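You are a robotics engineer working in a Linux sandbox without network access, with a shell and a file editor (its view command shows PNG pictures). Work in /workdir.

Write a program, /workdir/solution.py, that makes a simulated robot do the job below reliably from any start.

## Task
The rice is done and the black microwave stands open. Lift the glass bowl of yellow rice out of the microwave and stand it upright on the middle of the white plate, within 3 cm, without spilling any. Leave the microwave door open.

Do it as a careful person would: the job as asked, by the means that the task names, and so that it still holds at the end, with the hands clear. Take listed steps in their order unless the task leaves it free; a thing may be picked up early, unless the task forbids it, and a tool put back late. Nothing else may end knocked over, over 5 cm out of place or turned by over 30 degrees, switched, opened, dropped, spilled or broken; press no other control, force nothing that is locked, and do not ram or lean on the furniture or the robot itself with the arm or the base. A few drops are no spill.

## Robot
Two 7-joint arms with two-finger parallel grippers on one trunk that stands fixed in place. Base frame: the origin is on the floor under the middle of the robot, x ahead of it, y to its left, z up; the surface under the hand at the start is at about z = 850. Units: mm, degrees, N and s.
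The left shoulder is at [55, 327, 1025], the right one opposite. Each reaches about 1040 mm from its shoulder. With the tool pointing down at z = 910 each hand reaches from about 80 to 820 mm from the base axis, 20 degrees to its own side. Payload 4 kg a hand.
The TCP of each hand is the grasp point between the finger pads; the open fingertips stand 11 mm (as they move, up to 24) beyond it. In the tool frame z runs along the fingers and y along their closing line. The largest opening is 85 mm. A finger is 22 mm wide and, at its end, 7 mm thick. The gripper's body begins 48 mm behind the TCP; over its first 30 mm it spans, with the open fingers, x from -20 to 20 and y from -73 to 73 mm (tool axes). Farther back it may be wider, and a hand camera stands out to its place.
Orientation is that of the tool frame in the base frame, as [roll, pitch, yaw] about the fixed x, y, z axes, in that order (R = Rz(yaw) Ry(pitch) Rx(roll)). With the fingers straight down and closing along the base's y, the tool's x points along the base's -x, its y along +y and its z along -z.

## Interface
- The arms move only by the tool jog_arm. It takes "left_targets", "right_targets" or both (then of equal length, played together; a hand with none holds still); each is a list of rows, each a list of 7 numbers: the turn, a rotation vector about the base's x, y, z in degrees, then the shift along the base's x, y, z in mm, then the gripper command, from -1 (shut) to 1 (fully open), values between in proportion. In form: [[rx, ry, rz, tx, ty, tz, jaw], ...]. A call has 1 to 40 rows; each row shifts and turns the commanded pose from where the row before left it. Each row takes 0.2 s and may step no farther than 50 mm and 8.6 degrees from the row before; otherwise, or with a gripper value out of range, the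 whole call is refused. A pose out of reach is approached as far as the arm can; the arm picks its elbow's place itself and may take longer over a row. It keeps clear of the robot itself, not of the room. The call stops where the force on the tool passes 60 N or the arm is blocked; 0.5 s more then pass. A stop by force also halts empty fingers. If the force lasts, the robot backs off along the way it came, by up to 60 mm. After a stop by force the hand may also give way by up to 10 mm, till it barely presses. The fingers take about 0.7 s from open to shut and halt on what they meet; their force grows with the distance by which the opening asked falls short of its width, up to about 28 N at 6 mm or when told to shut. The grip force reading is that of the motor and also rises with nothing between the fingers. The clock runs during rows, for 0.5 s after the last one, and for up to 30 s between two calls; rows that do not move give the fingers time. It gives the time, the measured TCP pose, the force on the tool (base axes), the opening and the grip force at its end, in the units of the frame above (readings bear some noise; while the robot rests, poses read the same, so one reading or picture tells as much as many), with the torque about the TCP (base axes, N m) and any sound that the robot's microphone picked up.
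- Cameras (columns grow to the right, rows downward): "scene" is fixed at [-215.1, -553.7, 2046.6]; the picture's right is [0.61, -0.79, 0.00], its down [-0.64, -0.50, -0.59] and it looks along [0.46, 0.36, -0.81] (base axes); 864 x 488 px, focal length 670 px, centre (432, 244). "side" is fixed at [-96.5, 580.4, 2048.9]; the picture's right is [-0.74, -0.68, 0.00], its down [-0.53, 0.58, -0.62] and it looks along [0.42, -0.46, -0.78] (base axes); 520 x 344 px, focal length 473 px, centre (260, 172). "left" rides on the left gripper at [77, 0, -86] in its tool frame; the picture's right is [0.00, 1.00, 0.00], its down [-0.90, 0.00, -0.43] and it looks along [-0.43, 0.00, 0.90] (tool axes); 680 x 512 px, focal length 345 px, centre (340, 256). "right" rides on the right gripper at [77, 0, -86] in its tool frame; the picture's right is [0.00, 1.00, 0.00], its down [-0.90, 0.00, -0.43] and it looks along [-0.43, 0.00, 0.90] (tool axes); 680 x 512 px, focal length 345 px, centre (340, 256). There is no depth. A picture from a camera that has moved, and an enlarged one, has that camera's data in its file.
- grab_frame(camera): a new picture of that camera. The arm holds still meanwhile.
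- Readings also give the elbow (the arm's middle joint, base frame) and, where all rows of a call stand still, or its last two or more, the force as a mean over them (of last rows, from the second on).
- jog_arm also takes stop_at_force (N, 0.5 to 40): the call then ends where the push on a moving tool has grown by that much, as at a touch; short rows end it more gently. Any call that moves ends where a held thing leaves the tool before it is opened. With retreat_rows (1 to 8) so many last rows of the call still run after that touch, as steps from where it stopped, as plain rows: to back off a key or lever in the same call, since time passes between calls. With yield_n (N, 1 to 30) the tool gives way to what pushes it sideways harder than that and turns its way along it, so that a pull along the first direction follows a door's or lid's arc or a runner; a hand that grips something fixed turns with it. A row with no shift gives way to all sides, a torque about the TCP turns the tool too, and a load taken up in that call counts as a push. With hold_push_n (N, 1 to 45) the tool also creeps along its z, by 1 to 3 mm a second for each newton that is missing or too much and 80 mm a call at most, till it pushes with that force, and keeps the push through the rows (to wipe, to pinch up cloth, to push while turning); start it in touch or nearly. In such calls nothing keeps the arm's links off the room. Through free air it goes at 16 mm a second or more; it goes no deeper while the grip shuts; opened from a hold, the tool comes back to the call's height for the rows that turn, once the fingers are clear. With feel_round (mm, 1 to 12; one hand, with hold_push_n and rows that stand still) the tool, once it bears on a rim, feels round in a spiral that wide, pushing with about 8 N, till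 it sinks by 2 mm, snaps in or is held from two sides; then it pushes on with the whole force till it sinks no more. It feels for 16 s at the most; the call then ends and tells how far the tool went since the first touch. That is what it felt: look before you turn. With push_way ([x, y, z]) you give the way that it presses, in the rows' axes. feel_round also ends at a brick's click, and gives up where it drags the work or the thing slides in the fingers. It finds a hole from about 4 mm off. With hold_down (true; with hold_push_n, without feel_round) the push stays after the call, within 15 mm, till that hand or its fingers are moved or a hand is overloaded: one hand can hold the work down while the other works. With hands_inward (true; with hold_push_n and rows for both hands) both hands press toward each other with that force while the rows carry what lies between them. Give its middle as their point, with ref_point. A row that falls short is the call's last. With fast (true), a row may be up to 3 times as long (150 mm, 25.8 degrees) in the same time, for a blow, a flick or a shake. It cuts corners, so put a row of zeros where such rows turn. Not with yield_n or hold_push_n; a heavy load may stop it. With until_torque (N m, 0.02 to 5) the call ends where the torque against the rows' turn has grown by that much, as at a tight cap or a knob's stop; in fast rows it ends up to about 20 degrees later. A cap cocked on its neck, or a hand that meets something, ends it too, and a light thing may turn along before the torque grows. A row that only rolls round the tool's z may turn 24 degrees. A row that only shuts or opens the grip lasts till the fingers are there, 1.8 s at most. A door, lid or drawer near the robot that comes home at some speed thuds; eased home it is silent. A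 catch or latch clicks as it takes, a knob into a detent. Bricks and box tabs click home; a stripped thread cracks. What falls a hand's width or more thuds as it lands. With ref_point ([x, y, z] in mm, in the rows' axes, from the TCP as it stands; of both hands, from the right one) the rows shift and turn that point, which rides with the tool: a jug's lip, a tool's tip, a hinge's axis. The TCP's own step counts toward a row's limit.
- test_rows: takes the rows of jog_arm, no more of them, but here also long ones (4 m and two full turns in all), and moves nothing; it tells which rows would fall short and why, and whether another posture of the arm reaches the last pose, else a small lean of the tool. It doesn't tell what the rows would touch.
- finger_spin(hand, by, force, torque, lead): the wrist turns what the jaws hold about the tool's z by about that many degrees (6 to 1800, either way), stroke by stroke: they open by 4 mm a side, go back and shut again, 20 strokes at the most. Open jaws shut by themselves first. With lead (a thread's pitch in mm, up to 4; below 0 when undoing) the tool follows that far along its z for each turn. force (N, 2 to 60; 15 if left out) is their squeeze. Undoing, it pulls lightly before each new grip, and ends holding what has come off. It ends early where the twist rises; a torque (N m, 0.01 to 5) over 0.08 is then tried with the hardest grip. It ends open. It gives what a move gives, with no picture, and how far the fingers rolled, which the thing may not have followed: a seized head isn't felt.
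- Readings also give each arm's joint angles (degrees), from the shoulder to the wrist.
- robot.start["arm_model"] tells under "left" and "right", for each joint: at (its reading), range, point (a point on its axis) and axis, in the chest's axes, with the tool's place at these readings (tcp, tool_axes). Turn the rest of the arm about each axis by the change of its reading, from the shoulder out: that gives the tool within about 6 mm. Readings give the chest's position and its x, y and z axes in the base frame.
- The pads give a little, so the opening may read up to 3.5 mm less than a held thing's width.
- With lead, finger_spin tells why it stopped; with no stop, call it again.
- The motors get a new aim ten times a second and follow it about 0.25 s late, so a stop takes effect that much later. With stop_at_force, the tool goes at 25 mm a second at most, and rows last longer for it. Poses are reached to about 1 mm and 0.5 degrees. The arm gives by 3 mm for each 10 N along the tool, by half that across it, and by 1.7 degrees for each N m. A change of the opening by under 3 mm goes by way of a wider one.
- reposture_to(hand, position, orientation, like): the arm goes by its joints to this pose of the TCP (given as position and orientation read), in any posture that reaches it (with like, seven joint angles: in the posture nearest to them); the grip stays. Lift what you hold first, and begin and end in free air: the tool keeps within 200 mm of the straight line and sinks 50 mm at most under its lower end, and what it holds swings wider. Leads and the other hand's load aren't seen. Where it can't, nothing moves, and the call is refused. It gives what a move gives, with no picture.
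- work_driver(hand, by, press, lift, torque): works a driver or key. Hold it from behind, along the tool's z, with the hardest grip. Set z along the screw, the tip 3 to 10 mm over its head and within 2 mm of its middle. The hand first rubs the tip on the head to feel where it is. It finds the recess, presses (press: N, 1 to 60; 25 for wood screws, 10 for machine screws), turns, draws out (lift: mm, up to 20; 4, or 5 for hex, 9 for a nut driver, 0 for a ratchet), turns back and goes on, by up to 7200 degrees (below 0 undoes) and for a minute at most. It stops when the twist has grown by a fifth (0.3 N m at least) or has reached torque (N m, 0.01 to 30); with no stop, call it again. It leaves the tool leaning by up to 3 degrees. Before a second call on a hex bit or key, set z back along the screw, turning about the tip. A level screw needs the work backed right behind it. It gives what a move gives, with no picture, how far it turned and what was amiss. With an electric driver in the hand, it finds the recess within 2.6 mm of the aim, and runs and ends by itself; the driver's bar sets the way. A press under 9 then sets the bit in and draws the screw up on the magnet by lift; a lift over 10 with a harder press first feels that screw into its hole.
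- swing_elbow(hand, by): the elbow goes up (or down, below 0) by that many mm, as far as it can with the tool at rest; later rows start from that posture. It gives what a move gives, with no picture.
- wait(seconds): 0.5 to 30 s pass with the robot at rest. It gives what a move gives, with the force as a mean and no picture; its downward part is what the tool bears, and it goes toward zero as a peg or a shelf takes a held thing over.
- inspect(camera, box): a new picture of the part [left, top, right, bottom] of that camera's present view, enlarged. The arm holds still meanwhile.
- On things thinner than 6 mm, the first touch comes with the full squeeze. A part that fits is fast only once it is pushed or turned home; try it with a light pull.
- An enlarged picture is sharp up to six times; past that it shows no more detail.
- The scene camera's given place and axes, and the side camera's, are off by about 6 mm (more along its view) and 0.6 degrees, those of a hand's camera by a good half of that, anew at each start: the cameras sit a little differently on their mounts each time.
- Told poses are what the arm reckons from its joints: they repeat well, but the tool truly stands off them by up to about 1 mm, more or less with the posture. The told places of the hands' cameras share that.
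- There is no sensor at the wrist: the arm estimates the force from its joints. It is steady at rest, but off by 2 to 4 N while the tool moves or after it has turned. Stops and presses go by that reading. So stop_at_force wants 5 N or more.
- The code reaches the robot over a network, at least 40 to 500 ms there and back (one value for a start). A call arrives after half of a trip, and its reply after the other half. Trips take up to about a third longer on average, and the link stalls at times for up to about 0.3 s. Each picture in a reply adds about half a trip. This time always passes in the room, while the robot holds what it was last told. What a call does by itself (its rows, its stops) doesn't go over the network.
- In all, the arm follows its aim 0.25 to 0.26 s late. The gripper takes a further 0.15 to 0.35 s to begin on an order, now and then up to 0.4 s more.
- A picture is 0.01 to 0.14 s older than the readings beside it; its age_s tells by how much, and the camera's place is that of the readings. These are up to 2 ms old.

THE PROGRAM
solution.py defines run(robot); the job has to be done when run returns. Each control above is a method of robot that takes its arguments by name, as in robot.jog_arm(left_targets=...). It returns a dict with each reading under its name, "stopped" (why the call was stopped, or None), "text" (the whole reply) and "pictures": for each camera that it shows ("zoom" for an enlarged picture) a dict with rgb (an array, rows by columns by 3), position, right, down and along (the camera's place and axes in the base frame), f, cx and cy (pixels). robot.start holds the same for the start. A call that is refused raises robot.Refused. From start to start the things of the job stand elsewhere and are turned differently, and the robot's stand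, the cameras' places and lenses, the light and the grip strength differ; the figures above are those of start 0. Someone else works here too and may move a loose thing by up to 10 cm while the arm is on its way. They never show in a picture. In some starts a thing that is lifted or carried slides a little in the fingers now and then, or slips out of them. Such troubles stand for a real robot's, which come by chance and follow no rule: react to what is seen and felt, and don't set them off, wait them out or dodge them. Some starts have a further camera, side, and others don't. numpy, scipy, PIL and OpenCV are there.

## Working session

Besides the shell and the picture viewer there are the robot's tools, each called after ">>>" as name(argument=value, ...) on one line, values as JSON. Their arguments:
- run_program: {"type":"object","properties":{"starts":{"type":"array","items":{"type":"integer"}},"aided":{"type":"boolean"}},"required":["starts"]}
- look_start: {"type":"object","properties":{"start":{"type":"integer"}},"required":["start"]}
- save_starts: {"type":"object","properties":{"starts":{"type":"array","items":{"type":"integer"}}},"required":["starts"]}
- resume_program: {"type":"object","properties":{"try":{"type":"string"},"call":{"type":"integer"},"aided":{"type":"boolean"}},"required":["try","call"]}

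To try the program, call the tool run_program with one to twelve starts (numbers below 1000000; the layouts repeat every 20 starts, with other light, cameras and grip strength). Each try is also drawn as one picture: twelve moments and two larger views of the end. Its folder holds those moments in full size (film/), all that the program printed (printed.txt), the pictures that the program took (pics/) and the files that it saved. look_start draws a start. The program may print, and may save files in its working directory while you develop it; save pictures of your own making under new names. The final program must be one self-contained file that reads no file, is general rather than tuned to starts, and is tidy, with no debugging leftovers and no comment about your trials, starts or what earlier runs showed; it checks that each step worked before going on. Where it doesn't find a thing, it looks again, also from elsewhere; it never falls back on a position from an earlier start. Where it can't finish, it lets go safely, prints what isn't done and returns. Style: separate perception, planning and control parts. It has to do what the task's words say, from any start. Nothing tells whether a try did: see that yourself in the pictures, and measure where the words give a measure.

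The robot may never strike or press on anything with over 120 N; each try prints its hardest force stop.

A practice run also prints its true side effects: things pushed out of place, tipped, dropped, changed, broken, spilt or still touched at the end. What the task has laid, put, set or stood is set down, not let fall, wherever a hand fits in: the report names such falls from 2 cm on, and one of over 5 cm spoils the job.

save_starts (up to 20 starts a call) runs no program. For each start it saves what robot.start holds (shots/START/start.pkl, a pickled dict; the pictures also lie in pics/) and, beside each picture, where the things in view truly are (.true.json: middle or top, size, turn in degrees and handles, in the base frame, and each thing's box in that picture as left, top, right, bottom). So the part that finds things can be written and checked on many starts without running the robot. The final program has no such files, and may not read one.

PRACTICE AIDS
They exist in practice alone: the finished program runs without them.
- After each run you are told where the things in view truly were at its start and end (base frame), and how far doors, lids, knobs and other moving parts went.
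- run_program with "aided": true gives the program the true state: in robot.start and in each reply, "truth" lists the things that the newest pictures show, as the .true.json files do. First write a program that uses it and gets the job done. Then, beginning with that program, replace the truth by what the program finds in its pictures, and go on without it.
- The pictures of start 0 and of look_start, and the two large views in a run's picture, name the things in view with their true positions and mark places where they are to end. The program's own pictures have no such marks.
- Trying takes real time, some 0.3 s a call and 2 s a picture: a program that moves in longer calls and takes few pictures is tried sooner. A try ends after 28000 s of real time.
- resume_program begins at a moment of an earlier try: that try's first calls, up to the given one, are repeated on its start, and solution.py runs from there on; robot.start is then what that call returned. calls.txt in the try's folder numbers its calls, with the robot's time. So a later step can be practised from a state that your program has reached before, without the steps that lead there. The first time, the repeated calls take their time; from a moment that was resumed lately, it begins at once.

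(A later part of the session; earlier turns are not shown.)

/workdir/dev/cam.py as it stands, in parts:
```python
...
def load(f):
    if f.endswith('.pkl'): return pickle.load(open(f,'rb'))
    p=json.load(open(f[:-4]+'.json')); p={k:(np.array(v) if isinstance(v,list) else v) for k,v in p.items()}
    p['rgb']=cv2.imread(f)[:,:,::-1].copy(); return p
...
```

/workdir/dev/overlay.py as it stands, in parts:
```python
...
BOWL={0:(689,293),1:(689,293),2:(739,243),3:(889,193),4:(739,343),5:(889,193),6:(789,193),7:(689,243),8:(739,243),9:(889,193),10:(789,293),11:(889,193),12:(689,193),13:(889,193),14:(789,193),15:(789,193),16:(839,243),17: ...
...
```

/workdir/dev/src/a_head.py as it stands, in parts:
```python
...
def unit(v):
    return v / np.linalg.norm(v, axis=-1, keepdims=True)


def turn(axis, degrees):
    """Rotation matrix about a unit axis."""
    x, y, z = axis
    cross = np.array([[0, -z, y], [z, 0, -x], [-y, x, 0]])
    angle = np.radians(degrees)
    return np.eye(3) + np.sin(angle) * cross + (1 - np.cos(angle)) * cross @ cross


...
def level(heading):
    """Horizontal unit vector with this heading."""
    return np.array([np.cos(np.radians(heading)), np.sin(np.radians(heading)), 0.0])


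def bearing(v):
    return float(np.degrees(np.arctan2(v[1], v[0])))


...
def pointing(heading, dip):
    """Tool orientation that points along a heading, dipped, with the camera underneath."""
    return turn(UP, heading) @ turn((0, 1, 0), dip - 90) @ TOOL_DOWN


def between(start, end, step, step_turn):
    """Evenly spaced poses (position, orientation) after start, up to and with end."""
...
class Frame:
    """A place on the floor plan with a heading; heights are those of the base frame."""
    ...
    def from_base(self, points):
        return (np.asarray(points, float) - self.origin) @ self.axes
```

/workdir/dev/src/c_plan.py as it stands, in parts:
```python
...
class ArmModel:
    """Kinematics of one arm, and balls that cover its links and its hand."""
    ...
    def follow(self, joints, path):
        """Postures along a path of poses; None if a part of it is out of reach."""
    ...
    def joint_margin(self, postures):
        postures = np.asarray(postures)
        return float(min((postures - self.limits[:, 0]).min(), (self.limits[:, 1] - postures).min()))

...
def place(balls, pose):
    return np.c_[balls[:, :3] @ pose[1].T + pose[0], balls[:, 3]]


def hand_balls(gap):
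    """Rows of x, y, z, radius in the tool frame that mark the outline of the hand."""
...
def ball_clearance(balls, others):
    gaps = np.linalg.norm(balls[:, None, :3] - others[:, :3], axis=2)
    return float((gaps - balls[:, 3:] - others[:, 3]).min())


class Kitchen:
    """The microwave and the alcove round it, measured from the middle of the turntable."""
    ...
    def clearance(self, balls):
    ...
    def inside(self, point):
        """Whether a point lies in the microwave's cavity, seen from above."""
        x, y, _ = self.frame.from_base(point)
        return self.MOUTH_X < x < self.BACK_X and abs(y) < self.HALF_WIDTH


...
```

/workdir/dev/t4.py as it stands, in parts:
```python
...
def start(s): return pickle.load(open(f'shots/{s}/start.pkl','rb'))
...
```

```bash
cd /workdir; cat dev/src/c_plan.py; cat dev/geo.py; cat dev/t4.py
```

```text
# ======================================================================================
# Planning: arm model, clearances, grasps and paths
# ======================================================================================

class ArmModel:
    """Kinematics of one arm, and balls that cover its links and its hand."""

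    LEVER = 300.0               # mm of shift that count as much as a radian of turn

    def __init__(self, start, side):
        model = start["arm_model"][side]
        self.home = np.array(model["at"])
        self.limits = np.array(model["range"])
        self.points = np.array(model["point"]) + start["chest position"]
        self.axes = unit(np.array(model["axis"]))
        self.tool = (np.array(start[side + "_position"]),
                     Rotation.from_euler("xyz", start[side + "_orientation"], True).as_matrix())
        self.shoulder = at_height(self.points[0], self.points[1][2])

    def chain(self, joints):
        """Tool pose, and a point and the direction of each joint's axis."""
        rotation, shift, points, axes = np.eye(3), np.zeros(3), [], []
        for point, axis, angle in zip(self.points, self.axes, joints - self.home):
            points.append(rotation @ point + shift)
            axes.append(rotation @ axis)
            rotation = rotation @ turn(axis, angle)
            shift = points[-1] - rotation @ point
        pose = (rotation @ self.tool[0] + shift, rotation @ self.tool[1])
        return pose, np.array(points), np.array(axes)

    def pose(self, joints):
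        return self.chain(joints)[0]

    def jacobian(self, joints):
        pose, points, axes = self.chain(joints)
        return pose, np.vstack([np.cross(axes, pose[0] - points).T / self.LEVER, axes.T])

    def solve(self, joints, target):
        """Joints for a pose by the least motion, as the controller finds them; None if none."""
        for _ in range(40):
            (position, rotation), jacobian = self.jacobian(joints)
            error = np.r_[(target[0] - position) / self.LEVER,
                          np.radians(turn_between(rotation, target[1]))]
            if np.abs(error).max() < 1e-3:
                return joints
            step = jacobian.T @ np.linalg.solve(jacobian @ jacobian.T + 1e-4 * np.eye(6), error)
            joints = joints + np.degrees(step * min(1.0, 0.3 / np.abs(step).max()))
        return None

    def follow(self, joints, path):
        """Postures along a path of poses; None if a part of it is out of reach."""
        postures, last = [], self.pose(joints)
        for pose in path:
            for target in between(last, pose, 20, 5):
                joints = self.solve(joints, target)
                if joints is None:
                    return None
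                postures.append(joints)
            last = pose
        return postures

    def raise_elbow(self, joints):
        """Postures that set the upper arm nearly upright while the tool stays in place."""
        postures, target = [], self.pose(joints)
        while abs(joints[1]) > 10:
            idle = np.linalg.svd(self.jacobian(joints)[1])[2][-1]
            better = self.solve(joints - 5 * np.sign(idle[1] * joints[1]) * idle, target)
            if better is None or abs(better[1]) > abs(joints[1]) - 0.25:
                break
            joints = better
            postures.append(joints)
        return postures

    def joint_margin(self, postures):
        postures = np.asarray(postures)
        return float(min((postures - self.limits[:, 0]).min(), (self.limits[:, 1] - postures).min()))

    def balls(self, joints, gap):
        """Rows of x, y, z, radius for the upper arm, the forearm and the hand."""
        pose, points, _ = self.chain(joints)
        links = [np.c_[np.linspace(points[1], points[3], 9)[1:], np.full(8, 58.0)],
                 np.c_[np.linspace(points[3], points[5], 8)[1:], np.full(7, 50.0)]]
        return np.vstack(links + [place(hand_balls(gap), pose)])


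def place(balls, pose):
    return np.c_[balls[:, :3] @ pose[1].T + pose[0], balls[:, 3]]


def hand_balls(gap):
    """Rows of x, y, z, radius in the tool frame that mark the outline of the hand."""
    half = [(-55, 17, -87, 0), (-55, 17, -123, 0),                          # connector box
            (90, 16, -88, 0), (100, 16, -107, 0), (77, 16, -119, 0),        # hand camera
            (70, 35, -161, 13)]                                             # wrist sensor
    for x in (-1, 1):
        half += [(PAD_HALF_WIDTH * x, gap / 2 + 7, PAD_TIP, 0),
                 (14 * x, gap / 2 + 22, -25, 0), (15 * x, 64 + gap / 10, -72, 0)]
    half = np.array(half, float)
    wrist = [(0, 0, z, 38) for z in range(-130, -310, -10)]
    return np.vstack([half, half * (1, -1, 1, 1), wrist])


def bowl_balls():
    """Outline of the bowl, from the middle of its foot."""
    return np.array([(*(radius * level(heading)[:2]), height, 0)
                     for radius, height in BOWL_PROFILE[[0, 2, 4, 6]]
                     for heading in range(0, 360, 20)])


def box_distance(points, boxes):
    """Signed distance of each point from the nearest of the boxes (low and high corner)."""
    outside = np.maximum(boxes[:, :3] - points[:, None], points[:, None] - boxes[:, 3:])
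    signed = np.linalg.norm(np.maximum(outside, 0), axis=2) + np.minimum(outside.max(axis=2), 0)
    return signed.min(axis=1)


def ball_clearance(balls, others):
    gaps = np.linalg.norm(balls[:, None, :3] - others[:, :3], axis=2)
    return float((gaps - balls[:, 3:] - others[:, 3]).min())


class Kitchen:
    """The microwave and the alcove round it, measured from the middle of the turntable."""

    MOUTH_X, BACK_X, HALF_WIDTH, SILL_Z, CEILING_Z = -161.0, 155.0, 170.0, 891.0, 1099.0
    PANEL_X, PANEL_LEFT_Y, PANEL_RIGHT_Y, HINGE_Y = -198.0, -214.0, -307.0, 198.0
    EDGE_X, RIGHT_WALL_Y, LEFT_WALL_Y = -480.0, -980.0, 368.0
    TURNTABLE_RADIUS, TURNTABLE_LIP_Z = 144.0, 919.0
    LANE_X = -300.0             # the free strip of counter in front of the microwave
    BOXES = np.array([
        (EDGE_X, RIGHT_WALL_Y, 0, 200, LEFT_WALL_Y, COUNTER_Z),
        (MOUTH_X, PANEL_RIGHT_Y, COUNTER_Z, 177, 210, SILL_Z),
        (MOUTH_X, PANEL_RIGHT_Y, CEILING_Z, 177, 210, DOOR_TOP_Z),
        (MOUTH_X, HALF_WIDTH, COUNTER_Z, 177, 210, DOOR_TOP_Z),
        (MOUTH_X, PANEL_RIGHT_Y, COUNTER_Z, 177, -HALF_WIDTH, DOOR_TOP_Z),
        (BACK_X, PANEL_RIGHT_Y, COUNTER_Z, 177, 210, DOOR_TOP_Z),
        (PANEL_X, PANEL_RIGHT_Y, COUNTER_Z, MOUTH_X, PANEL_LEFT_Y, DOOR_TOP_Z),
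        (-598, HINGE_Y, COUNTER_Z, MOUTH_X, 300, DOOR_TOP_Z),               # open door
        (-374, RIGHT_WALL_Y, 1450, 200, LEFT_WALL_Y, 2400),                 # wall cupboards
        (-515, LEFT_WALL_Y, 0, 200, 530, 2400),
        (-515, -1200, 0, 200, RIGHT_WALL_Y, 2400)])
    MAST = np.array([(-90.0, -40, 700, -5, 40, 1600), (-70, -75, 1435, 55, 75, 1570)])

    def __init__(self, frame):
        self.frame = frame

    def clearance(self, balls):
        points = self.frame.from_base(balls[:, :3])
        radius = np.hypot(points[:, 0], points[:, 1])
        top = np.interp(radius, (110, 135), (TURNTABLE_Z, self.TURNTABLE_LIP_Z))
        beyond = np.c_[radius - self.TURNTABLE_RADIUS, points[:, 2] - top]
        turntable = np.linalg.norm(np.maximum(beyond, 0), axis=1) + np.minimum(beyond.max(axis=1), 0)
        nearest = np.min([turntable, box_distance(points, self.BOXES),
                          box_distance(balls[:, :3], self.MAST)], axis=0)
        return float((nearest - balls[:, 3]).min())

    def inside(self, point):
        """Whether a point lies in the microwave's cavity, seen from above."""
        x, y, _ = self.frame.from_base(point)
        return self.MOUTH_X < x < self.BACK_X and abs(y) < self.HALF_WIDTH


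READY_JOINTS = {"left": np.array([55.0, -3, -3, 113, 37, 70, 83]),      # looks at the microwave
                "right": np.array([-20.0, -15, 0, 113, 0, 78, -130])}   # looks at the counter


def plan_getting_ready(arm, joints, side):
    """Postures that draw a downward hand back to the robot, then turn it to its first view.

    Nothing has been seen yet, so the hand keeps to the space next to the robot, and a hand
    that is up at the door's height passes over the door.
    """
    (x, y, z), rotation = arm.pose(joints)
    if z < DOOR_TOP_Z - 50:
        stops = [(330, 200, 1010)] if side == "left" else [(330, -380, 1040)]
    elif side == "left":
        over_door = max(z, DOOR_TOP_Z + 65)
        stops = [(250, y, over_door), (250, 150, over_door)]
    else:
        stops = [(260, y, z)]
    postures = [joints]
    for stop in stops:
        for target in between(arm.pose(postures[-1]), (np.array(stop, float), rotation), 20, 5):
            postures += arm.follow(postures[-1], [target]) or []
            postures += arm.raise_elbow(postures[-1])[:3]
    postures = [np.r_[posture[:6], joints[6]] for posture in postures]
    return postures + list(np.linspace(postures[-1], READY_JOINTS[side], 40)[1:])

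def rim_grasp(c,rim_z,head,dip,side,depth,flare=11.,r=58.):
    h,d,a=np.radians([head,dip,flare])
    fw=np.array([np.cos(h),np.sin(h),0]); lf=np.array([-np.sin(h),np.cos(h),0]); up=np.array([0,0,1.])
    z=np.cos(d)*fw-np.sin(d)*up; k=np.tan(a)*np.tan(d)
    u=side*np.sqrt(1-k*k)*lf-k*fw; n=np.cos(a)*u-np.sin(a)*up
    y=side*n; x=np.cross(y,z); w=-np.sin(a)*u-np.cos(a)*up
    sb=z@w; cb=np.sqrt(1-sb*sb); t=(z-sb*w)/cb
    ahead=min(depth*sb/cb,22*sb); behind=min(depth*cb/sb,38*cb)
    corner=np.array([c[0],c[1],rim_z])+r*u+depth*w+(behind-ahead)/2*t
    return corner-23*z-11*x,np.column_stack([x,y,z])
def hand_points(gap=6):
    P=[]
    for s in (-1,1):
        for x in (-1,1):
            P+=[(11*x,s*(gap/2+7),23,0),(11*x,s*gap/2,23,0),(14*x,s*(gap/2+22),-25,0),(15*x,s*(64+gap/10),-72,0)]
        P+=[(-55,17*s,-87,0),(-55,17*s,-123,0),(90,16*s,-88,0),(100,16*s,-107,0),(77,16*s,-119,0),(66,16*s,-99,0),(70,35*s,-161,13)]
    P+=[(0,0,z,38) for z in range(-130,-310,-8)]
    return np.array(P,float)
BOXES=np.array([[-480,-985,0,200,370,850],[-161,-307,850,177,210,892],[-161,-307,1099,177,210,1130],[-161,170,850,177,210,1130],[-161,-307,850,177,-170,1130],[155,-307,850,177,210,1130],[-198,-307,850,-161,-213,1130],[-374,-985,1450,200,370,2200],[-515,368,0,200,520,2400],[-515,-1200,0,200,-980,2400]],float)
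def sdf_parts(P):
    q=np.maximum(BOXES[:,:3]-P[:,None],P[:,None]-BOXES[:,3:]); d=np.linalg.norm(np.maximum(q,0),axis=2)+np.minimum(q.max(2),0)
    r=np.hypot(P[:,0],P[:,1]); top=np.interp(r,[110,135],[908,919]); q=np.stack([r-144,P[:,2]-top],1)
    tt=np.linalg.norm(np.maximum(q,0),axis=1)+np.minimum(q.max(1),0)
    return np.column_stack([d,tt])
import pickle,sys
exec(open('dev/src/a_head.py').read()); exec(open('dev/src/c_plan.py').read())
np.set_printoptions(precision=0,suppress=True,linewidth=200)
from overlay import BOWL
def start(s): return pickle.load(open(f'shots/{s}/start.pkl','rb'))
def which(K,b):
    P=K.frame.from_base(b[:,:3]); d=[(box_distance(P,x[None])-b[:,3]) for x in K.BOXES]+[box_distance(b[:,:3],x[None])-b[:,3] for x in K.MAST]
    d=np.array(d); return [int(v) for v in np.unravel_index(d.argmin(),d.shape)]
if __name__=='__main__':
  for s in range(20):
    st=start(s); K=Kitchen(Frame(*BOWL[s])); A={h:ArmModel(st,h) for h in('left','right')}; cur={h:A[h].home for h in A}
    for h,o in (('right','left'),('left','right')):
        a=A[h]; Qs=np.array(plan_getting_ready(a,cur[h],h))
        c=[K.clearance(a.balls(q,85)) for q in Qs]; ob=A[o].balls(cur[o],85)
        P=np.array([a.pose(q)[0] for q in Qs[-40:]]); i=np.argmin(c)
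        print(s,h,f'c0 {c[0]:.0f} min {min(c):.0f}@{i}/{len(Qs)} {which(K,a.balls(Qs[i],85))} late {min(c[-40:]):.0f} oth {min(ball_clearance(a.balls(q,85),ob) for q in Qs):.0f} jm {a.joint_margin(Qs):.0f}',Qs[-40],P.min(0),P.max(0)); cur[h]=Qs[-1]
```

```bash
cd /workdir; cat solution.py; cat dev/cam.py; cat dev/mont.py; cat dev/overlay.py; nproc; python3 -c "import cv2,scipy,numpy;print(cv2.__version__,scipy.__version__,numpy.__version__)"
```

```text
import numpy as np, pickle, json
from scipy.spatial.transform import Rotation as Rot
def Rm(rpy): return Rot.from_euler('xyz',rpy,degrees=True).as_matrix()
def rpy(R): return Rot.from_matrix(R).as_euler('xyz',degrees=True)
def rot(axis,deg):
    a=np.array(axis,float); return Rot.from_rotvec(a/np.linalg.norm(a)*np.radians(deg)).as_matrix()
DOWN=np.diag([-1.,1.,-1.])
def tool(head,dip,roll=0):
    return rot([0,0,1],head)@rot([0,1,0],-(90-dip))@DOWN@rot([0,0,1],roll)
class Bot:
    def __init__(s,robot):
        s.r=robot; s.last=robot.start; s.jaw={'left':1.,'right':1.}; s.n=0
    def pose(s,h): return np.array(s.last[h+'_position'],float),Rm(s.last[h+'_orientation'])
    def show(s,h,tag=''):
        l=s.last
        print(tag,h,'t',l['t'],l[h+'_position'],l[h+'_orientation'],'F',l[h+'_ft_force'],'T',l[h+'_ft_torque'],'gap',l[h+'_finger_gap'],l[h+'_grip_force'],'q',l[h+'_joint angles'],'el',l[h+'_elbow'],'STOP' if l['stopped'] else '',l['stopped'] or '')
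    def move(s,h,p=None,R=None,jaw=None,step=30,turn=6,hold=0,tag='',**kw):
        p0,R0=s.pose(h)
        p=p0 if p is None else np.array(p,float); R=R0 if R is None else R
        if jaw is not None: s.jaw[h]=jaw
        rv=Rot.from_matrix(R@R0.T).as_rotvec(degrees=True); d=p-p0
        n=int(max(1,np.ceil(np.linalg.norm(d)/step),np.ceil(np.linalg.norm(rv)/turn)))
        rows=[[*map(float,rv/n),*map(float,d/n),s.jaw[h]]]*n+[[0,0,0,0,0,0,s.jaw[h]]]*hold
        for i in range(0,len(rows),40):
            s.last=s.r.jog_arm(**{h+'_targets':rows[i:i+40]},**kw)
            if s.last['stopped']: break
        s.show(h,tag)
        return s.last
    def pic(s,cam,name,box=None):
        r=s.r.grab_frame(camera=cam) if box is None else s.r.inspect(camera=cam,box=box)
        p=r['pictures'][cam if box is None else 'zoom']
        pickle.dump(p,open(f'{name}.pkl','wb'))
        return p
def rim_grasp(c,rim_z,head,dip,side,depth,flare=11.,r=58.):
    h,d,a=np.radians([head,dip,flare])
    fw=np.array([np.cos(h),np.sin(h),0]); lf=np.array([-np.sin(h),np.cos(h),0]); up=np.array([0,0,1.])
    z=np.cos(d)*fw-np.sin(d)*up; k=np.tan(a)*np.tan(d)
    u=side*np.sqrt(1-k*k)*lf-k*fw; n=np.cos(a)*u-np.sin(a)*up
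    y=side*n; x=np.cross(y,z); w=-np.sin(a)*u-np.cos(a)*up
    sb=z@w; cb=np.sqrt(1-sb*sb); t=(z-sb*w)/cb
    ahead=min(depth*sb/cb,22*sb); behind=min(depth*cb/sb,38*cb)
    corner=np.array([c[0],c[1],rim_z])+r*u+depth*w+(behind-ahead)/2*t
    return corner-23*z-11*x,np.column_stack([x,y,z])
def hand_points(gap=6):
    P=[]
    for s in (-1,1):
        for x in (-1,1):
            P+=[(11*x,s*(gap/2+7),23,0),(11*x,s*gap/2,23,0),(14*x,s*(gap/2+22),-25,0),(15*x,s*(64+gap/10),-72,0)]
        P+=[(-55,17*s,-87,0),(-55,17*s,-123,0),(90,16*s,-88,0),(100,16*s,-107,0),(77,16*s,-119,0),(66,16*s,-99,0),(70,35*s,-161,13)]
    P+=[(0,0,z,38) for z in range(-130,-310,-8)]
    return np.array(P,float)
BOXES=np.array([[-480,-985,0,200,370,850],[-161,-307,850,177,210,892],[-161,-307,1099,177,210,1130],[-161,170,850,177,210,1130],[-161,-307,850,177,-170,1130],[155,-307,850,177,210,1130],[-198,-307,850,-161,-213,1130],[-374,-985,1450,200,370,2200],[-515,368,0,200,520,2400],[-515,-1200,0,200,-980,2400]],float)
def sdf_parts(P):
    q=np.maximum(BOXES[:,:3]-P[:,None],P[:,None]-BOXES[:,3:]); d=np.linalg.norm(np.maximum(q,0),axis=2)+np.minimum(q.max(2),0)
    r=np.hypot(P[:,0],P[:,1]); top=np.interp(r,[110,135],[908,919]); q=np.stack([r-144,P[:,2]-top],1)
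    tt=np.linalg.norm(np.maximum(q,0),axis=1)+np.minimum(q.max(1),0)
    return np.column_stack([d,tt])
def thing(r,n):
    for t in r['truth']:
        if t['name']==n and 'centre' in t: return t
def plan(c):
    p,R=rim_grasp(c,965,20,28.5,1,18)
    fw=np.array([np.cos(np.radians(20)),np.sin(np.radians(20)),0]); lf=np.array([-fw[1],fw[0],0]); up=np.array([0,0,1.])
    Ra=rot(lf,-8.5)@R
    inn=[(p-260*fw+22*up,Ra),(p-45*fw+22*up,Ra),(p-20*fw+14*up,rot(lf,-5)@R),(p,R)]
    out=[(p+7*up,R),(p+9*up-55*fw,R),(p+24*up-100*fw,R),(p+24*up-260*fw,R)]
    return inn,out
def run(robot):
    b=Bot(robot)
    c=np.array(thing(robot.start,'glass rice bowl')['centre'])
    def chk(n):
        r=robot.grab_frame(camera='left'); pickle.dump(r['pictures']['left'],open(n+'.pkl','wb')); print(n,thing(r,'glass rice bowl'))
    b.move('left',[400,193,1150],tool(10,70))
    inn,out=plan(c)
    b.move('left',*inn[0],jaw=-0.15); chk('p0')
    for k in inn[1:]:
        if b.move('left',*k,step=10,turn=2,stop_at_force=10)['stopped']: return
    chk('p2'); b.pic('scene','s2z',[300,130,460,260])
    b.move('left',jaw=-0.6,hold=3)
    b.move('left',jaw=-1,hold=5); chk('p3')
    b.pic('scene','s3z',[300,130,460,260])
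    for i,k in enumerate(out):
        if b.move('left',*k,step=6,hold=3,stop_at_force=12)['stopped']: return
        chk(f'o{i}')
    b.pic('scene','s6z',[200,130,460,330])
    b.last=robot.wait(seconds=10); b.show('left'); chk('p7')
import numpy as np, pickle, json, cv2
def load(f):
    if f.endswith('.pkl'): return pickle.load(open(f,'rb'))
    p=json.load(open(f[:-4]+'.json')); p={k:(np.array(v) if isinstance(v,list) else v) for k,v in p.items()}
    p['rgb']=cv2.imread(f)[:,:,::-1].copy(); return p
def proj(p,X):
    d=np.asarray(X,float)-p['position']; z=d@p['along']
    return np.stack([p['cx']+p['f']*(d@p['right'])/z,p['cy']+p['f']*(d@p['down'])/z],-1)
def ray(p,u,v):
    d=p['along']+p['right']*(u-p['cx'])/p['f']+p['down']*(v-p['cy'])/p['f']; return d/np.linalg.norm(d)
def tri(obs):
    A=np.zeros((3,3)); b=np.zeros(3)
    for p,u,v in obs:
        d=ray(p,u,v); M=np.eye(3)-np.outer(d,d); A+=M; b+=M@p['position']
    X=np.linalg.solve(A,b); return X,[np.round(proj(p,X)-[u,v],1) for p,u,v in obs]
def hit(p,u,v,axis,val):
    d=ray(p,u,v); return p['position']+d*(val-p['position'][axis])/d[axis]
import sys,cv2,numpy as np
def mont(files,cols,out,w=None):
    ims=[cv2.imread(f) if isinstance(f,str) else f for f in files]
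    if w is None: w=ims[0].shape[1]
    h=int(w*ims[0].shape[0]/ims[0].shape[1])
    ims=[cv2.resize(i,(w,h),interpolation=cv2.INTER_AREA) for i in ims]
    while len(ims)%cols: ims.append(np.zeros_like(ims[0]))
    cv2.imwrite(out,np.vstack([np.hstack(ims[i:i+cols]) for i in range(0,len(ims),cols)]))
if __name__=='__main__':
    mont(sys.argv[4:],int(sys.argv[2]),sys.argv[1],int(sys.argv[3]))
import sys; sys.path.insert(0,'dev')
from cam import *
from mont import mont
BOWL={0:(689,293),1:(689,293),2:(739,243),3:(889,193),4:(739,343),5:(889,193),6:(789,193),7:(689,243),8:(739,243),9:(889,193),10:(789,293),11:(889,193),12:(689,193),13:(889,193),14:(789,193),15:(789,193),16:(839,243),17:(789,293),18:(789,243),19:(689,293)}
def line(im,p,A,B,c=(0,255,0)):
    P=np.linspace(A,B,60); z=(P-p['position'])@p['along']; P=P[z>50]
    if len(P)>1: cv2.polylines(im,[np.clip(proj(p,P),-5000,5000).astype(np.int32)],False,c,1)
def box(im,p,lo,hi,c):
    import itertools
    for ax in range(3):
        o=[i for i in range(3) if i!=ax]
        for a,b in itertools.product((0,1),(0,1)):
            A=np.array(lo,float); A[o[0]]=(lo,hi)[a][o[0]]; A[o[1]]=(lo,hi)[b][o[1]]; B=A.copy(); B[ax]=hi[ax]; line(im,p,A,B,c)
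if __name__=='__main__':
  ims=[]
  for s,c in [(0,'scene'),(4,'scene'),(9,'scene'),(11,'scene'),(16,'scene'),(19,'scene'),(5,'scene'),(18,'scene'),(10,'side'),(3,'side'),(12,'side'),(4,'side')]:
    p=load(f'shots/{s}/pics/000_{c}.png'); im=(255*(p['rgb'][:,:,::-1]/255.)**0.7).astype(np.uint8).copy()
    box(im,p,(-70,-30,740),(-10,30,1600),(255,0,255))
    box(im,p,(-60,-70,1440),(50,70,1560),(255,0,255))
    p['position']=p['position']-np.array([*BOWL[s],0])
    box(im,p,(-374,-980,1453),(200,370,2100),(0,255,0))
    box(im,p,(-480,-975,0),(200,355,850),(0,255,255))
    box(im,p,(-515,370,0),(200,490,2300),(0,0,255))
    box(im,p,(-515,-1100,0),(200,-985,2300),(0,0,255))
    ims.append(cv2.resize(im,(864,488)))
  mont(ims,3,'dev/m1.png',660)
2
4.12.0 1.16.1 2.3.5
```

View /workdir/start0/pics/000_scene.png

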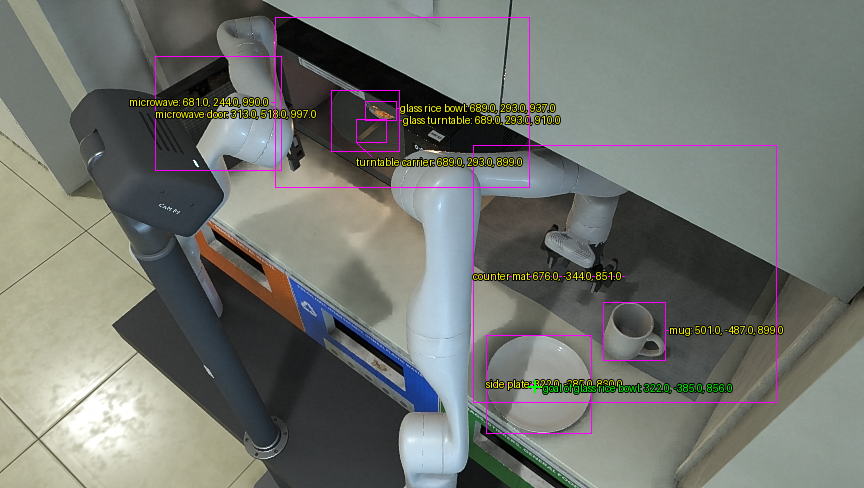

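```bash
cd /workdir; python3 - <<'E'
import pickle,json
for s in range(20):
    st=pickle.load(open(f'shots/{s}/start.pkl','rb'))
    print(s,st['left_position'],st['left_orientation'],st['left_joint angles'],'|',st['right_position'],list(st['pictures']))
print(open('shots/14/pics/000_scene.true.json').read()[:2500])
E
cat runs/005_start14/printed.txt | cut -c1-420
```

```text
0 [374.0, 335.1, 983.4] [180.0, 0.1, 179.9] [-119.2, -37.8, -78.1, 112.1, -37.7, 79.6, -127.9] | [499.0, -335.8, 983.7] ['scene', 'right', 'left', 'side']
1 [373.5, 335.2, 983.1] [-180.0, 0.0, 179.9] [-121.5, -44.6, -72.6, 112.1, -42.3, 85.8, -120.9] | [499.1, -335.3, 983.1] ['scene', 'right', 'left']
2 [498.5, 335.8, 983.2] [-180.0, 0.0, -179.9] [-41.4, 37.3, -68.7, 91.0, 35.5, 76.5, 147.9] | [499.0, -335.4, 983.1] ['scene', 'right', 'left', 'side']
3 [424.0, 177.9, 1120.6] [-180.0, 0.0, -180.0] [-4.0, 13.9, -35.3, 79.5, 8.0, 89.1, 149.4] | [337.4, -166.7, 1170.0] ['scene', 'right', 'left', 'side']
4 [305.6, 566.3, 1121.5] [179.9, -0.1, -180.0] [-64.6, 4.7, -22.6, 88.2, 1.9, 87.6, -138.1] | [336.1, -169.4, 1120.6] ['scene', 'right', 'left', 'side']
5 [435.7, 147.5, 1121.0] [-180.0, 0.0, -180.0] [7.5, 16.0, -25.7, 75.6, 6.9, 89.9, 147.7] | [334.9, -172.7, 1174.7] ['scene', 'right', 'left']
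6 [346.1, 147.4, 1219.1] [-180.0, 0.0, -180.0] [24.2, 5.3, -9.5, 69.1, 0.9, 105.6, 146.7] | [350.9, -133.4, 1189.0] ['scene', 'right', 'left']
7 [373.7, 335.3, 983.1] [180.0, 0.1, 179.9] [-120.1, -40.9, -75.6, 112.1, -39.9, 82.3, -124.7] | [499.0, -335.3, 983.5] ['scene', 'right', 'left']
8 [498.8, 335.6, 983.5] [180.0, 0.1, -180.0] [-39.6, 34.5, -63.3, 91.1, 31.7, 74.3, 151.4] | [338.0, -164.5, 1120.5] ['scene', 'right', 'left', 'side']
9 [420.3, 184.9, 1121.1] [-180.0, 0.1, 179.9] [-21.2, 18.5, -60.8, 80.1, 16.1, 90.5, 142.0] | [419.6, -189.0, 1155.6] ['scene', 'right', 'left', 'side']
10 [316.1, 568.7, 1201.8] [180.0, 0.0, 180.0] [-14.5, 5.8, 33.6, 72.5, -3.3, 102.6, -132.7] | [353.8, -128.5, 1164.9] ['scene', 'right', 'left', 'side']
11 [264.8, 613.6, 1203.0] [180.0, -0.1, 179.9] [-30.9, 5.7, 27.4, 72.1, -2.6, 102.8, -122.3] | [383.2, -255.6, 1148.7] ['scene', 'right', 'left', 'side']
12 [363.4, 257.5, 983.2] [180.0, 0.0, 179.9] [-104.4, -37.2, -78.4, 112.3, -37.1, 79.0, -142.9] | [499.1, -335.5, 983.6] ['scene', 'right', 'left', 'side']
13 [425.5, 173.4, 1120.5] [180.0, 0.0, 179.9] [4.6, 13.0, -24.3, 79.2, 5.3, 88.9, 151.7] | [425.1, -176.0, 1120.7] ['scene', 'right', 'left', 'side']
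14 [351.0, 135.7, 1234.0] [180.0, 0.0, -180.0] [33.1, 7.2, -0.5, 64.1, 0.1, 108.8, 146.4] | [323.6, -192.2, 1228.6] ['scene', 'right', 'left', 'side']
15 [359.0, 111.5, 1194.8] [-180.0, 0.0, 179.9] [26.4, 9.0, -12.1, 69.5, 1.9, 101.7, 142.1] | [314.9, -205.7, 1199.1] ['scene', 'right', 'left']
16 [255.2, 621.4, 1121.0] [179.9, 0.0, -179.9] [-58.8, 5.0, -2.7, 87.5, 0.3, 87.4, -124.0] | [419.5, -189.2, 1154.2] ['scene', 'right', 'left']
17 [327.7, 555.6, 1190.6] [180.0, 0.2, 180.0] [-13.6, 5.3, 30.8, 75.0, -2.8, 100.3, -136.2] | [351.7, -133.3, 1210.1] ['scene', 'right', 'left', 'side']
18 [352.6, 131.2, 1160.9] [180.0, 0.1, 180.0] [33.6, 5.5, -0.4, 79.6, 0.0, 94.8, 146.0] | [348.9, -140.8, 1246.6] ['scene', 'right', 'left', 'side']
19 [373.0, 335.6, 983.1] [-180.0, 0.0, -179.9] [109.6, -30.5, 84.3, 115.3, 32.3, 71.2, 142.3] | [498.7, -335.3, 983.1] ['scene', 'right', 'left', 'side']
{"time_s": 0.0, "things": [{"name": "glass rice bowl", "centre": [789.0, 193.0, 937.0], "size": [120.0, 120.0, 56.0], "yaw": -90.0, "tilt": 0, "foot_top_z": [908.0, 965.0], "box": [357, 208, 394, 248]}, {"name": "side plate", "top": [492.0, -297.0, 856.0], "size": [117.0, 117.0], "yaw": 95.0}, {"name": "microwave high power button", "centre": [595.0, -97.0, 1043.0], "handles": [[593.0, -97.0, 1043.0]], "moves": "slides", "axis": [1.0, 0.0, 0.0], "now": -0.0, "shut_open": [0.0, 1.0], "box": [431, 197, 445, 214]}, {"name": "microwave medium power button", "centre": [595.0, -69.0, 1043.0], "handles": [[593.0, -69.0, 1043.0]], "moves": "slides", "axis": [1.0, 0.0, 0.0], "now": -0.0, "shut_open": [0.0, 1.0], "box": [416, 195, 429, 212]}, {"name": "microwave low power button", "centre": [595.0, -41.0, 1043.0], "handles": [[593.0, -41.0, 1043.0]], "moves": "slides", "axis": [1.0, 0.0, 0.0], "now": -0.0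, "shut_open": [0.0, 1.0], "box": [401, 193, 414, 209]}, {"name": "microwave 10 s button", "centre": [595.0, -90.0, 994.0], "handles": [[593.0, -90.0, 994.0]], "moves": "slides", "axis": [1.0, 0.0, 0.0], "now": -0.0, "shut_open": [0.0, 1.0], "box": [425, 232, 444, 250]}, {"name": "microwave door", "centre": [413.0, 418.0, 997.0], "handles": [[258.0, 431.0, 1122.0]], "moves": "turns", "axis": [0.0, 0.0, -1.0], "pivot": [616.0, 395.0, 1000.0], "now": 95.0, "shut_open": [0.0, 100.0], "box": [0, 124, 258, 323]}, {"name": "microwave 1 min button", "centre": [595.0, -48.0, 994.0], "handles": [[593.0, -48.0, 994.0]], "moves": "slides", "axis": [1.0, 0.0, 0.0], "now": -0.0, "shut_open": [0.0, 1.0], "box": [403, 228, 421, 245]}, {"name": "microwave start button", "centre": [595.0, -90.0, 961.0], "handles": [[593.0, -90.0, 961.0]], "moves": "slides", "axis": [1.0, 0.0, 0.0], "now": -0.0, "shut_open": [0.0, 1.0], "box": [425, 256, 444, 274]}, {"name": "microwave stop button", "centre": [595.0, -48.0, 961.0], "handles": [[593.0, -48.0, 961.0]], "moves": "slides", "axis": [1.0, 0.0, 0.0], "now": -0.0, "shut_open": [0.0, 1.0], "box": [403, 251, 421, 268]}, {"name": "side plate", "centre": [492.0, -297.0, 860.0], "size": [200.0, 197.0, 20.0], "yaw": 95.0, "tilt": 0, "foot_top_z": [850.0, 870.0], "box": [425, 361, 613, 452]}]}
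 left t 1.4 [399.3, 193.3, 1149.7] [-179.9, 19.6, -170.2] F [-0.6, -2.5, -0.8] T [0.35, -0.25, 0.18] gap 85.1 0.1 q [31.8, -4.3, -0.8, 94.8, 13.4, 75.1, 135.8] el [35.9, 350.9, 1444.1]  
 left t 4.6 [516.2, 154.1, 990.0] [-148.4, 66.8, -125.7] F [0.1, 2.3, 1.2] T [-0.08, -0.24, -0.06] gap 36.8 0.1 q [51.9, 31.2, -6.1, 127.1, 95.0, 70.1, 10.8] el [198.0, 162.0, 1384.9]  
p0 {'name': 'glass rice bowl', 'centre': [789.0, 193.0, 937.0], 'size': [120.0, 120.0, 56.0], 'yaw': -90.0, 'tilt': 0, 'foot_top_z': [908.0, 965.0]}
 left t 14.1 [718.2, 229.9, 989.8] [-149.1, 66.3, -126.8] F [-1.6, -2.9, 1.3] T [-0.05, 0.07, 0.22] gap 36.8 0.1 q [28.9, 37.8, 2.4, 108.1, 115.7, 48.8, 19.0] el [289.1, 210.0, 1357.0]  
 left t 15.8 [741.7, 237.2, 982.6] [-153.3, 63.8, -130.9] F [1.2, 0.0, 0.0] T [-0.09, 0.01, 0.09] gap 36.8 0.1 q [26.4, 38.7, 2.8, 103.6, 113.3, 43.0, 24.3] el [298.0, 218.1, 1353.0]  
 left t 17.5 [759.5, 243.7, 966.5] [-159.0, 58.8, -135.9] F [-2.1, 0.4, -2.2] T [0.17, -0.25, -0.21] gap 36.8 0.1 q [23.8, 39.5, 3.1, 98.1, 104.5, 35.5, 35.1] el [307.0, 227.0, 1349.1]  
p2 {'name': 'glass rice bowl', 'centre': [789.0, 193.0, 937.0], 'size': [120.0, 120.0, 56.0], 'yaw': -90.0, 'tilt': 0, 'foot_top_z': [908.0, 965.0]}
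 left t 20.0 [759.3, 243.6, 966.7] [-159.0, 58.8, -135.9] F [-2.4, -0.7, -2.8] T [0.29, -0.34, -0.1] gap 16.6 0.1 q [23.8, 39.5, 3.1, 98.2, 104.6, 35.5, 35.1] el [307.0, 227.0, 1349.1]  
 left t 22.3 [759.4, 243.4, 967.5] [-158.9, 58.7, -135.8] F [-2.2, -1.1, -0.3] T [0.15, -0.13, -0.12] gap 7.0 22.2 q [23.8, 39.4, 3.0, 98.2, 104.5, 35.4, 35.1] el [307.0, 227.0, 1350.0]  
p3 {'name': 'glass rice bowl', 'centre': [789.0, 194.0, 937.0], 'size': [120.0, 120.0, 56.0], 'yaw': -89.0, 'tilt': 0, 'foot_top_z': [908.0, 965.0]}
 left t 24.6 [760.0, 244.8, 974.2] [-158.0, 59.1, -134.6] F [1.7, -0.3, -0.3] T [-0.02, 0.21, 0.05] gap 6.7 23.1 q [23.9, 39.0, 3.1, 98.1, 104.1, 35.9, 35.3] el [304.0, 226.9, 1352.0]  
o0 {'name': 'glass rice bowl', 'centre': [792.0, 199.0, 939.0], 'size': [120.0, 120.0, 56.0], 'yaw': -87.0, 'tilt': 5, 'foot_top_z': [905.0, 972.0]}
 left t 28.4 [708.3, 223.8, 977.2] [-158.2, 59.2, -134.7] F [0.5, 1.2, -0.3] T [0.07, 0.3, -0.19] gap 6.7 23.3 q [28.1, 35.2, 1.7, 105.6, 103.9, 40.9, 31.3] el [277.0, 220.0, 1367.9]  
o1 {'name': 'glass rice bowl', 'centre': [740.0, 179.0, 941.0], 'size': [120.0, 120.0, 56.0], 'yaw': -86.0, 'tilt': 6, 'foot_top_z': [907.0, 975.0]}
 left t 31.8 [666.0, 210.8, 991.4] [-158.5, 59.3, -135.5] F [1.4, 0.3, -3.4] T [0.08, -0.23, 0.05] gap 6.7 22.9 q [31.3, 30.8, 0.4, 111.1, 101.9, 44.0, 30.9] el [246.9, 223.0, 1386.0]  
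o2 {'name': 'glass rice bowl', 'centre': [698.0, 166.0, 955.0], 'size': [120.0, 120.0, 56.0], 'yaw': -87.0, 'tilt': 6, 'foot_top_z': [921.0, 989.0]}
 left t 39.9 [514.4, 154.4, 991.9] [-157.8, 59.2, -134.9] F [-1.6, -0.7, -3.1] T [0.33, -0.21, -0.01] gap 5.8 21.8 q [48.5, 24.4, -6.2, 124.9, 89.2, 60.0, 22.8] el [178.8, 204.0, 1408.1]  
o3 {'name': 'glass rice bowl', 'centre': [549.0, 109.0, 950.0], 'size': [120.0, 120.0, 56.0], 'yaw': -85.0, 'tilt': 7, 'foot_top_z': [915.0, 986.0]}
 left t 51.2 [514.4, 154.4, 991.9] [-157.8, 59.2, -134.9] F [-1.4, 0.3, -3.3] T [0.25, -0.18, -0.16] gap 5.8 21.8 q [48.5, 24.4, -6.2, 124.9, 89.2, 60.0, 22.8] el [178.8, 204.0, 1408.1]  
p7 {'name': 'glass rice bowl', 'centre': [549.0, 109.0, 950.0], 'size': [120.0, 120.0, 56.0], 'yaw': -85.0, 'tilt': 7, 'foot_top_z': [914.0, 986.0]}
```

```bash
cd /workdir; python3 - <<'E'
s=open('dev/src/c_plan.py').read()
s=s.replace("""        (-598, HINGE_Y, COUNTER_Z, MOUTH_X, 300, DOOR_TOP_Z),               # open door
""","""        (-330, HINGE_Y, COUNTER_Z, MOUTH_X, 300, DOOR_TOP_Z),               # open door
        (-460, HINGE_Y + 12, COUNTER_Z, -330, 300, DOOR_TOP_Z),
        (-598, HINGE_Y + 22, COUNTER_Z, -460, 300, DOOR_TOP_Z),
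""")
open('dev/src/c_plan.py','w').write(s)
E
cat > dev/src/c_plan2.py <<'E'


class Grip:
    """A pinch on the bowl's wall: the tool's pose relative to the bowl's foot and a heading.

    The pads lie along the flared wall, on its left (side 1) or right (side -1), and their
    lowest corner reaches down past the rim by depth.
    """

    FLARE = 13.0

    def __init__(self, dip, depth, side):
        self.dip, self.depth, self.side = dip, depth, side
        flare, ahead, left = np.radians(self.FLARE), level(0), level(90)
        z = pointing(0, dip)[:, 2]
        behind = np.tan(flare) * np.tan(np.radians(dip))
        outward = side * np.sqrt(1 - behind ** 2) * left - behind * ahead
        y = side * (np.cos(flare) * outward - np.sin(flare) * UP)
        down_wall = -np.sin(flare) * outward - np.cos(flare) * UP
        slope = np.arcsin(z @ down_wall)
        along_rim = unit(z - np.sin(slope) * down_wall)
        reach_ahead = min(depth * np.tan(slope), 2 * PAD_HALF_WIDTH * np.sin(slope))
        reach_behind = min(depth / np.tan(slope), PAD_LENGTH * np.cos(slope))
        corner = (BOWL_HEIGHT * UP + BOWL_WALL_RADIUS * outward + depth * down_wall
                  + (reach_behind - reach_ahead) / 2 * along_rim)
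        self.rotation = np.column_stack([np.cross(y, z), y, z])
        self.offset = corner - PAD_TIP * z - PAD_HALF_WIDTH * self.rotation[:, 0]

    def pose(self, foot, heading, flatter=0.0):
        """Tool pose for the bowl's foot at this place; flatter takes some of the dip off."""
        spin = turn(UP, heading)
        return foot + spin @ self.offset, spin @ turn((0, 1, 0), -flatter) @ self.rotation

    def heading(self, pose):
        return bearing(pose[1][:, 2])

    def foot(self, pose):
        return pose[0] - turn(UP, self.heading(pose)) @ self.offset


class Pick:
    """The poses by which the hand comes to the bowl, and leaves with it."""

    def __init__(self, kitchen, foot, heading, grip):
        self.foot, self.heading, self.grip = foot, heading, grip
        back, over = -level(heading), grip.depth + 4

        def pose(backward, upward, flatter=0.0):
            return grip.pose(foot + backward * back + upward * UP, heading, flatter)

        if kitchen.inside(foot):
            depth = kitchen.frame.from_base(foot)[0] - kitchen.MOUTH_X
            inward = np.cos(np.radians(heading - kitchen.frame.heading))
            outside = (depth + BOWL_LIP[0] + 18) / inward
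            flatter = max(grip.dip - 20, 0.0)
            self.approach = [pose(outside, over, flatter), pose(130, over, flatter)]
            self.entry = [pose(45, over, flatter), pose(20, over - 8, 0.6 * flatter), pose(0, 0)]
            self.lift = [pose(0, 7)]
            off_centre = kitchen.frame.origin - foot
            to_lip = max(off_centre @ back + 55, 10)
            self.exit = [pose(to_lip, 9), pose(to_lip + 45, 24), pose(outside, 24)]
        else:
            self.approach = [pose(60, over + 70), pose(60, over + 40)]
            self.entry = [pose(10, over + 15), pose(0, 0)]
            self.lift = [pose(0, 12)]
            self.exit = []


class Planner:
    """Chooses grips, views and ways for which arm, hand and bowl stay clear of everything."""

    OPEN_GAP, HELD_GAP = 37.0, 7.0
    CARRY_Z = COUNTER_Z + 18            # height of the bowl's foot over the bare counter
    OVER_PLATE_Z = PLATE_RIM_Z + 16

    def __init__(self, models, kitchen):
        self.models, self.kitchen = models, kitchen

    def room(self, side, joints, path, gap):
        """Least room along a path (mm; a degree from a joint's limit counts as 2), end joints."""
        model = self.models[side]
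        postures = model.follow(joints[side], path)
        if postures is None:
            return -np.inf, joints
        other_side = "right" if side == "left" else "left"
        other = self.models[other_side].balls(joints[other_side], FULL_GAP)
        room = 2 * (model.joint_margin(postures) - 3)
        for posture in postures[::-2]:
            balls = model.balls(posture, gap)
            room = min(room, self.kitchen.clearance(balls), ball_clearance(balls, other) - 20)
        return room, {**joints, side: postures[-1]}

    def hand_room(self, path, gap):
        poses = [pose for a, b in zip(path, path[1:]) for pose in between(a, b, 12, 4)]
        return self.kitchen.clearance(np.vstack([place(hand_balls(gap), p) for p in poses]))

    def bowl_room(self, grip, path):
        """Least room between the carried bowl and the sides of the microwave's mouth."""
        feet = np.array([grip.foot(pose) for pose in path])
        return self.kitchen.clearance(np.c_[feet[:, :2], np.full(len(feet), 1000.0),
                                            np.full(len(feet), BOWL_LIP[0])])

    def picks(self, foot):
        """All ways to pick up the bowl, those first that leave the hand the most room."""
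        if self.kitchen.inside(foot):
            grips = [Grip(dip, depth, side) for side in (1, -1)
                     for dip, depth in ((28.5, 18), (26, 17), (23, 15), (20, 13))]
            headings = self.kitchen.frame.heading + np.arange(-15, 41, 5)
        else:
            grips = [Grip(45, 25, side) for side in (1, -1)]
            headings = np.arange(-70, 61, 10)
        rated = []
        for grip, heading in itertools.product(grips, headings):
            pick = Pick(self.kitchen, foot, heading, grip)
            room = min(self.hand_room(pick.approach + pick.entry, self.OPEN_GAP),
                       self.hand_room(pick.lift + pick.exit, self.HELD_GAP) + 4 if pick.exit else 99,
                       self.bowl_room(grip, pick.lift + pick.exit))
            rated.append((room, pick))
        return sorted(rated, key=lambda item: -item[0])
E
cat > dev/t5.py <<'E'
import pickle,sys,time
for f in ('a_head','c_plan','c_plan2'): exec(open(f'dev/src/{f}.py').read())
np.set_printoptions(precision=0,suppress=True,linewidth=200)
from overlay import BOWL
st=pickle.load(open('shots/14/start.pkl','rb'))
K=Kitchen(Frame(*BOWL[14])); A={h:ArmModel(st,h) for h in('left','right')}; P=Planner(A,K)
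for dx,dy in [(0,0),(-70,0),(40,0),(70,0),(0,70),(0,-70),(50,50),(50,-50),(-50,50),(-50,-50)]:
    t=time.time(); r=P.picks(np.array([789+dx,193+dy,908.]))
    print(dx,dy,f'{time.time()-t:.1f}s',[(round(a,1),int(p.heading),p.grip.dip,p.grip.side) for a,p in r[:7]])
E
python3 dev/t5.py
```

```text
0 0 0.6s [(10.2, 20, 28.5, 1), (10.1, 15, 28.5, 1), (10.1, -15, 28.5, -1), (9.5, 25, 28.5, 1), (9.3, 10, 28.5, 1), (9.3, -10, 28.5, -1), (8.1, 30, 28.5, 1)]
-70 0 0.4s [(25.9, 35, 23, 1), (25.9, 35, 20, 1), (25.2, 30, 28.5, 1), (25.2, 30, 26, 1), (25.2, 30, 23, 1), (25.2, 30, 20, 1), (25.2, 35, 26, 1)]
40 0 0.6s [(7.1, 15, 23, 1), (7.1, -15, 23, -1), (7.1, 20, 23, 1), (7.0, 10, 23, 1), (7.0, -10, 23, -1), (6.9, 25, 23, 1), (6.6, 5, 23, 1)]
70 0 0.7s [(4.0, 0, 20, 1), (4.0, 5, 20, 1), (4.0, 10, 20, 1), (4.0, 15, 20, 1), (4.0, 20, 20, 1), (4.0, 25, 20, 1), (4.0, -15, 20, -1)]
0 70 0.5s [(9.5, 25, 28.5, 1), (9.3, 25, 26, 1), (9.3, -10, 28.5, -1), (8.1, 30, 28.5, 1), (7.9, 0, 26, -1), (7.8, -5, 28.5, -1), (6.5, 20, 28.5, 1)]
0 -70 0.6s [(9.5, 15, 28.5, 1), (9.3, 10, 28.5, 1), (8.8, 20, 28.5, 1), (8.8, 20, 26, 1), (7.9, 0, 26, 1), (7.8, 5, 28.5, 1), (6.8, 15, 26, 1)]
50 50 0.7s [(5.4, 15, 23, 1), (5.4, -15, 23, -1), (5.1, -10, 23, -1), (5.0, 20, 23, 1), (4.2, -5, 23, -1), (4.1, 25, 23, 1), (4.0, 25, 20, 1)]
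50 -50 0.7s [(5.4, 15, 23, 1), (5.4, -15, 23, -1), (5.1, 10, 23, 1), (5.0, 20, 23, 1), (4.2, 5, 23, 1), (4.0, -10, 20, 1), (4.0, -5, 20, 1)]
-50 50 0.5s [(26.4, -5, 20, -1), (26.0, 20, 20, 1), (25.9, 0, 20, -1), (25.8, 20, 23, 1), (25.6, -10, 20, -1), (25.6, 25, 23, 1), (24.9, -15, 23, -1)]
-50 -50 0.5s [(26.4, 5, 20, 1), (25.9, 0, 20, 1), (25.6, 10, 20, 1), (24.9, 15, 23, 1), (24.9, 15, 20, 1), (24.8, 10, 23, 1), (24.4, 20, 23, 1)]
```

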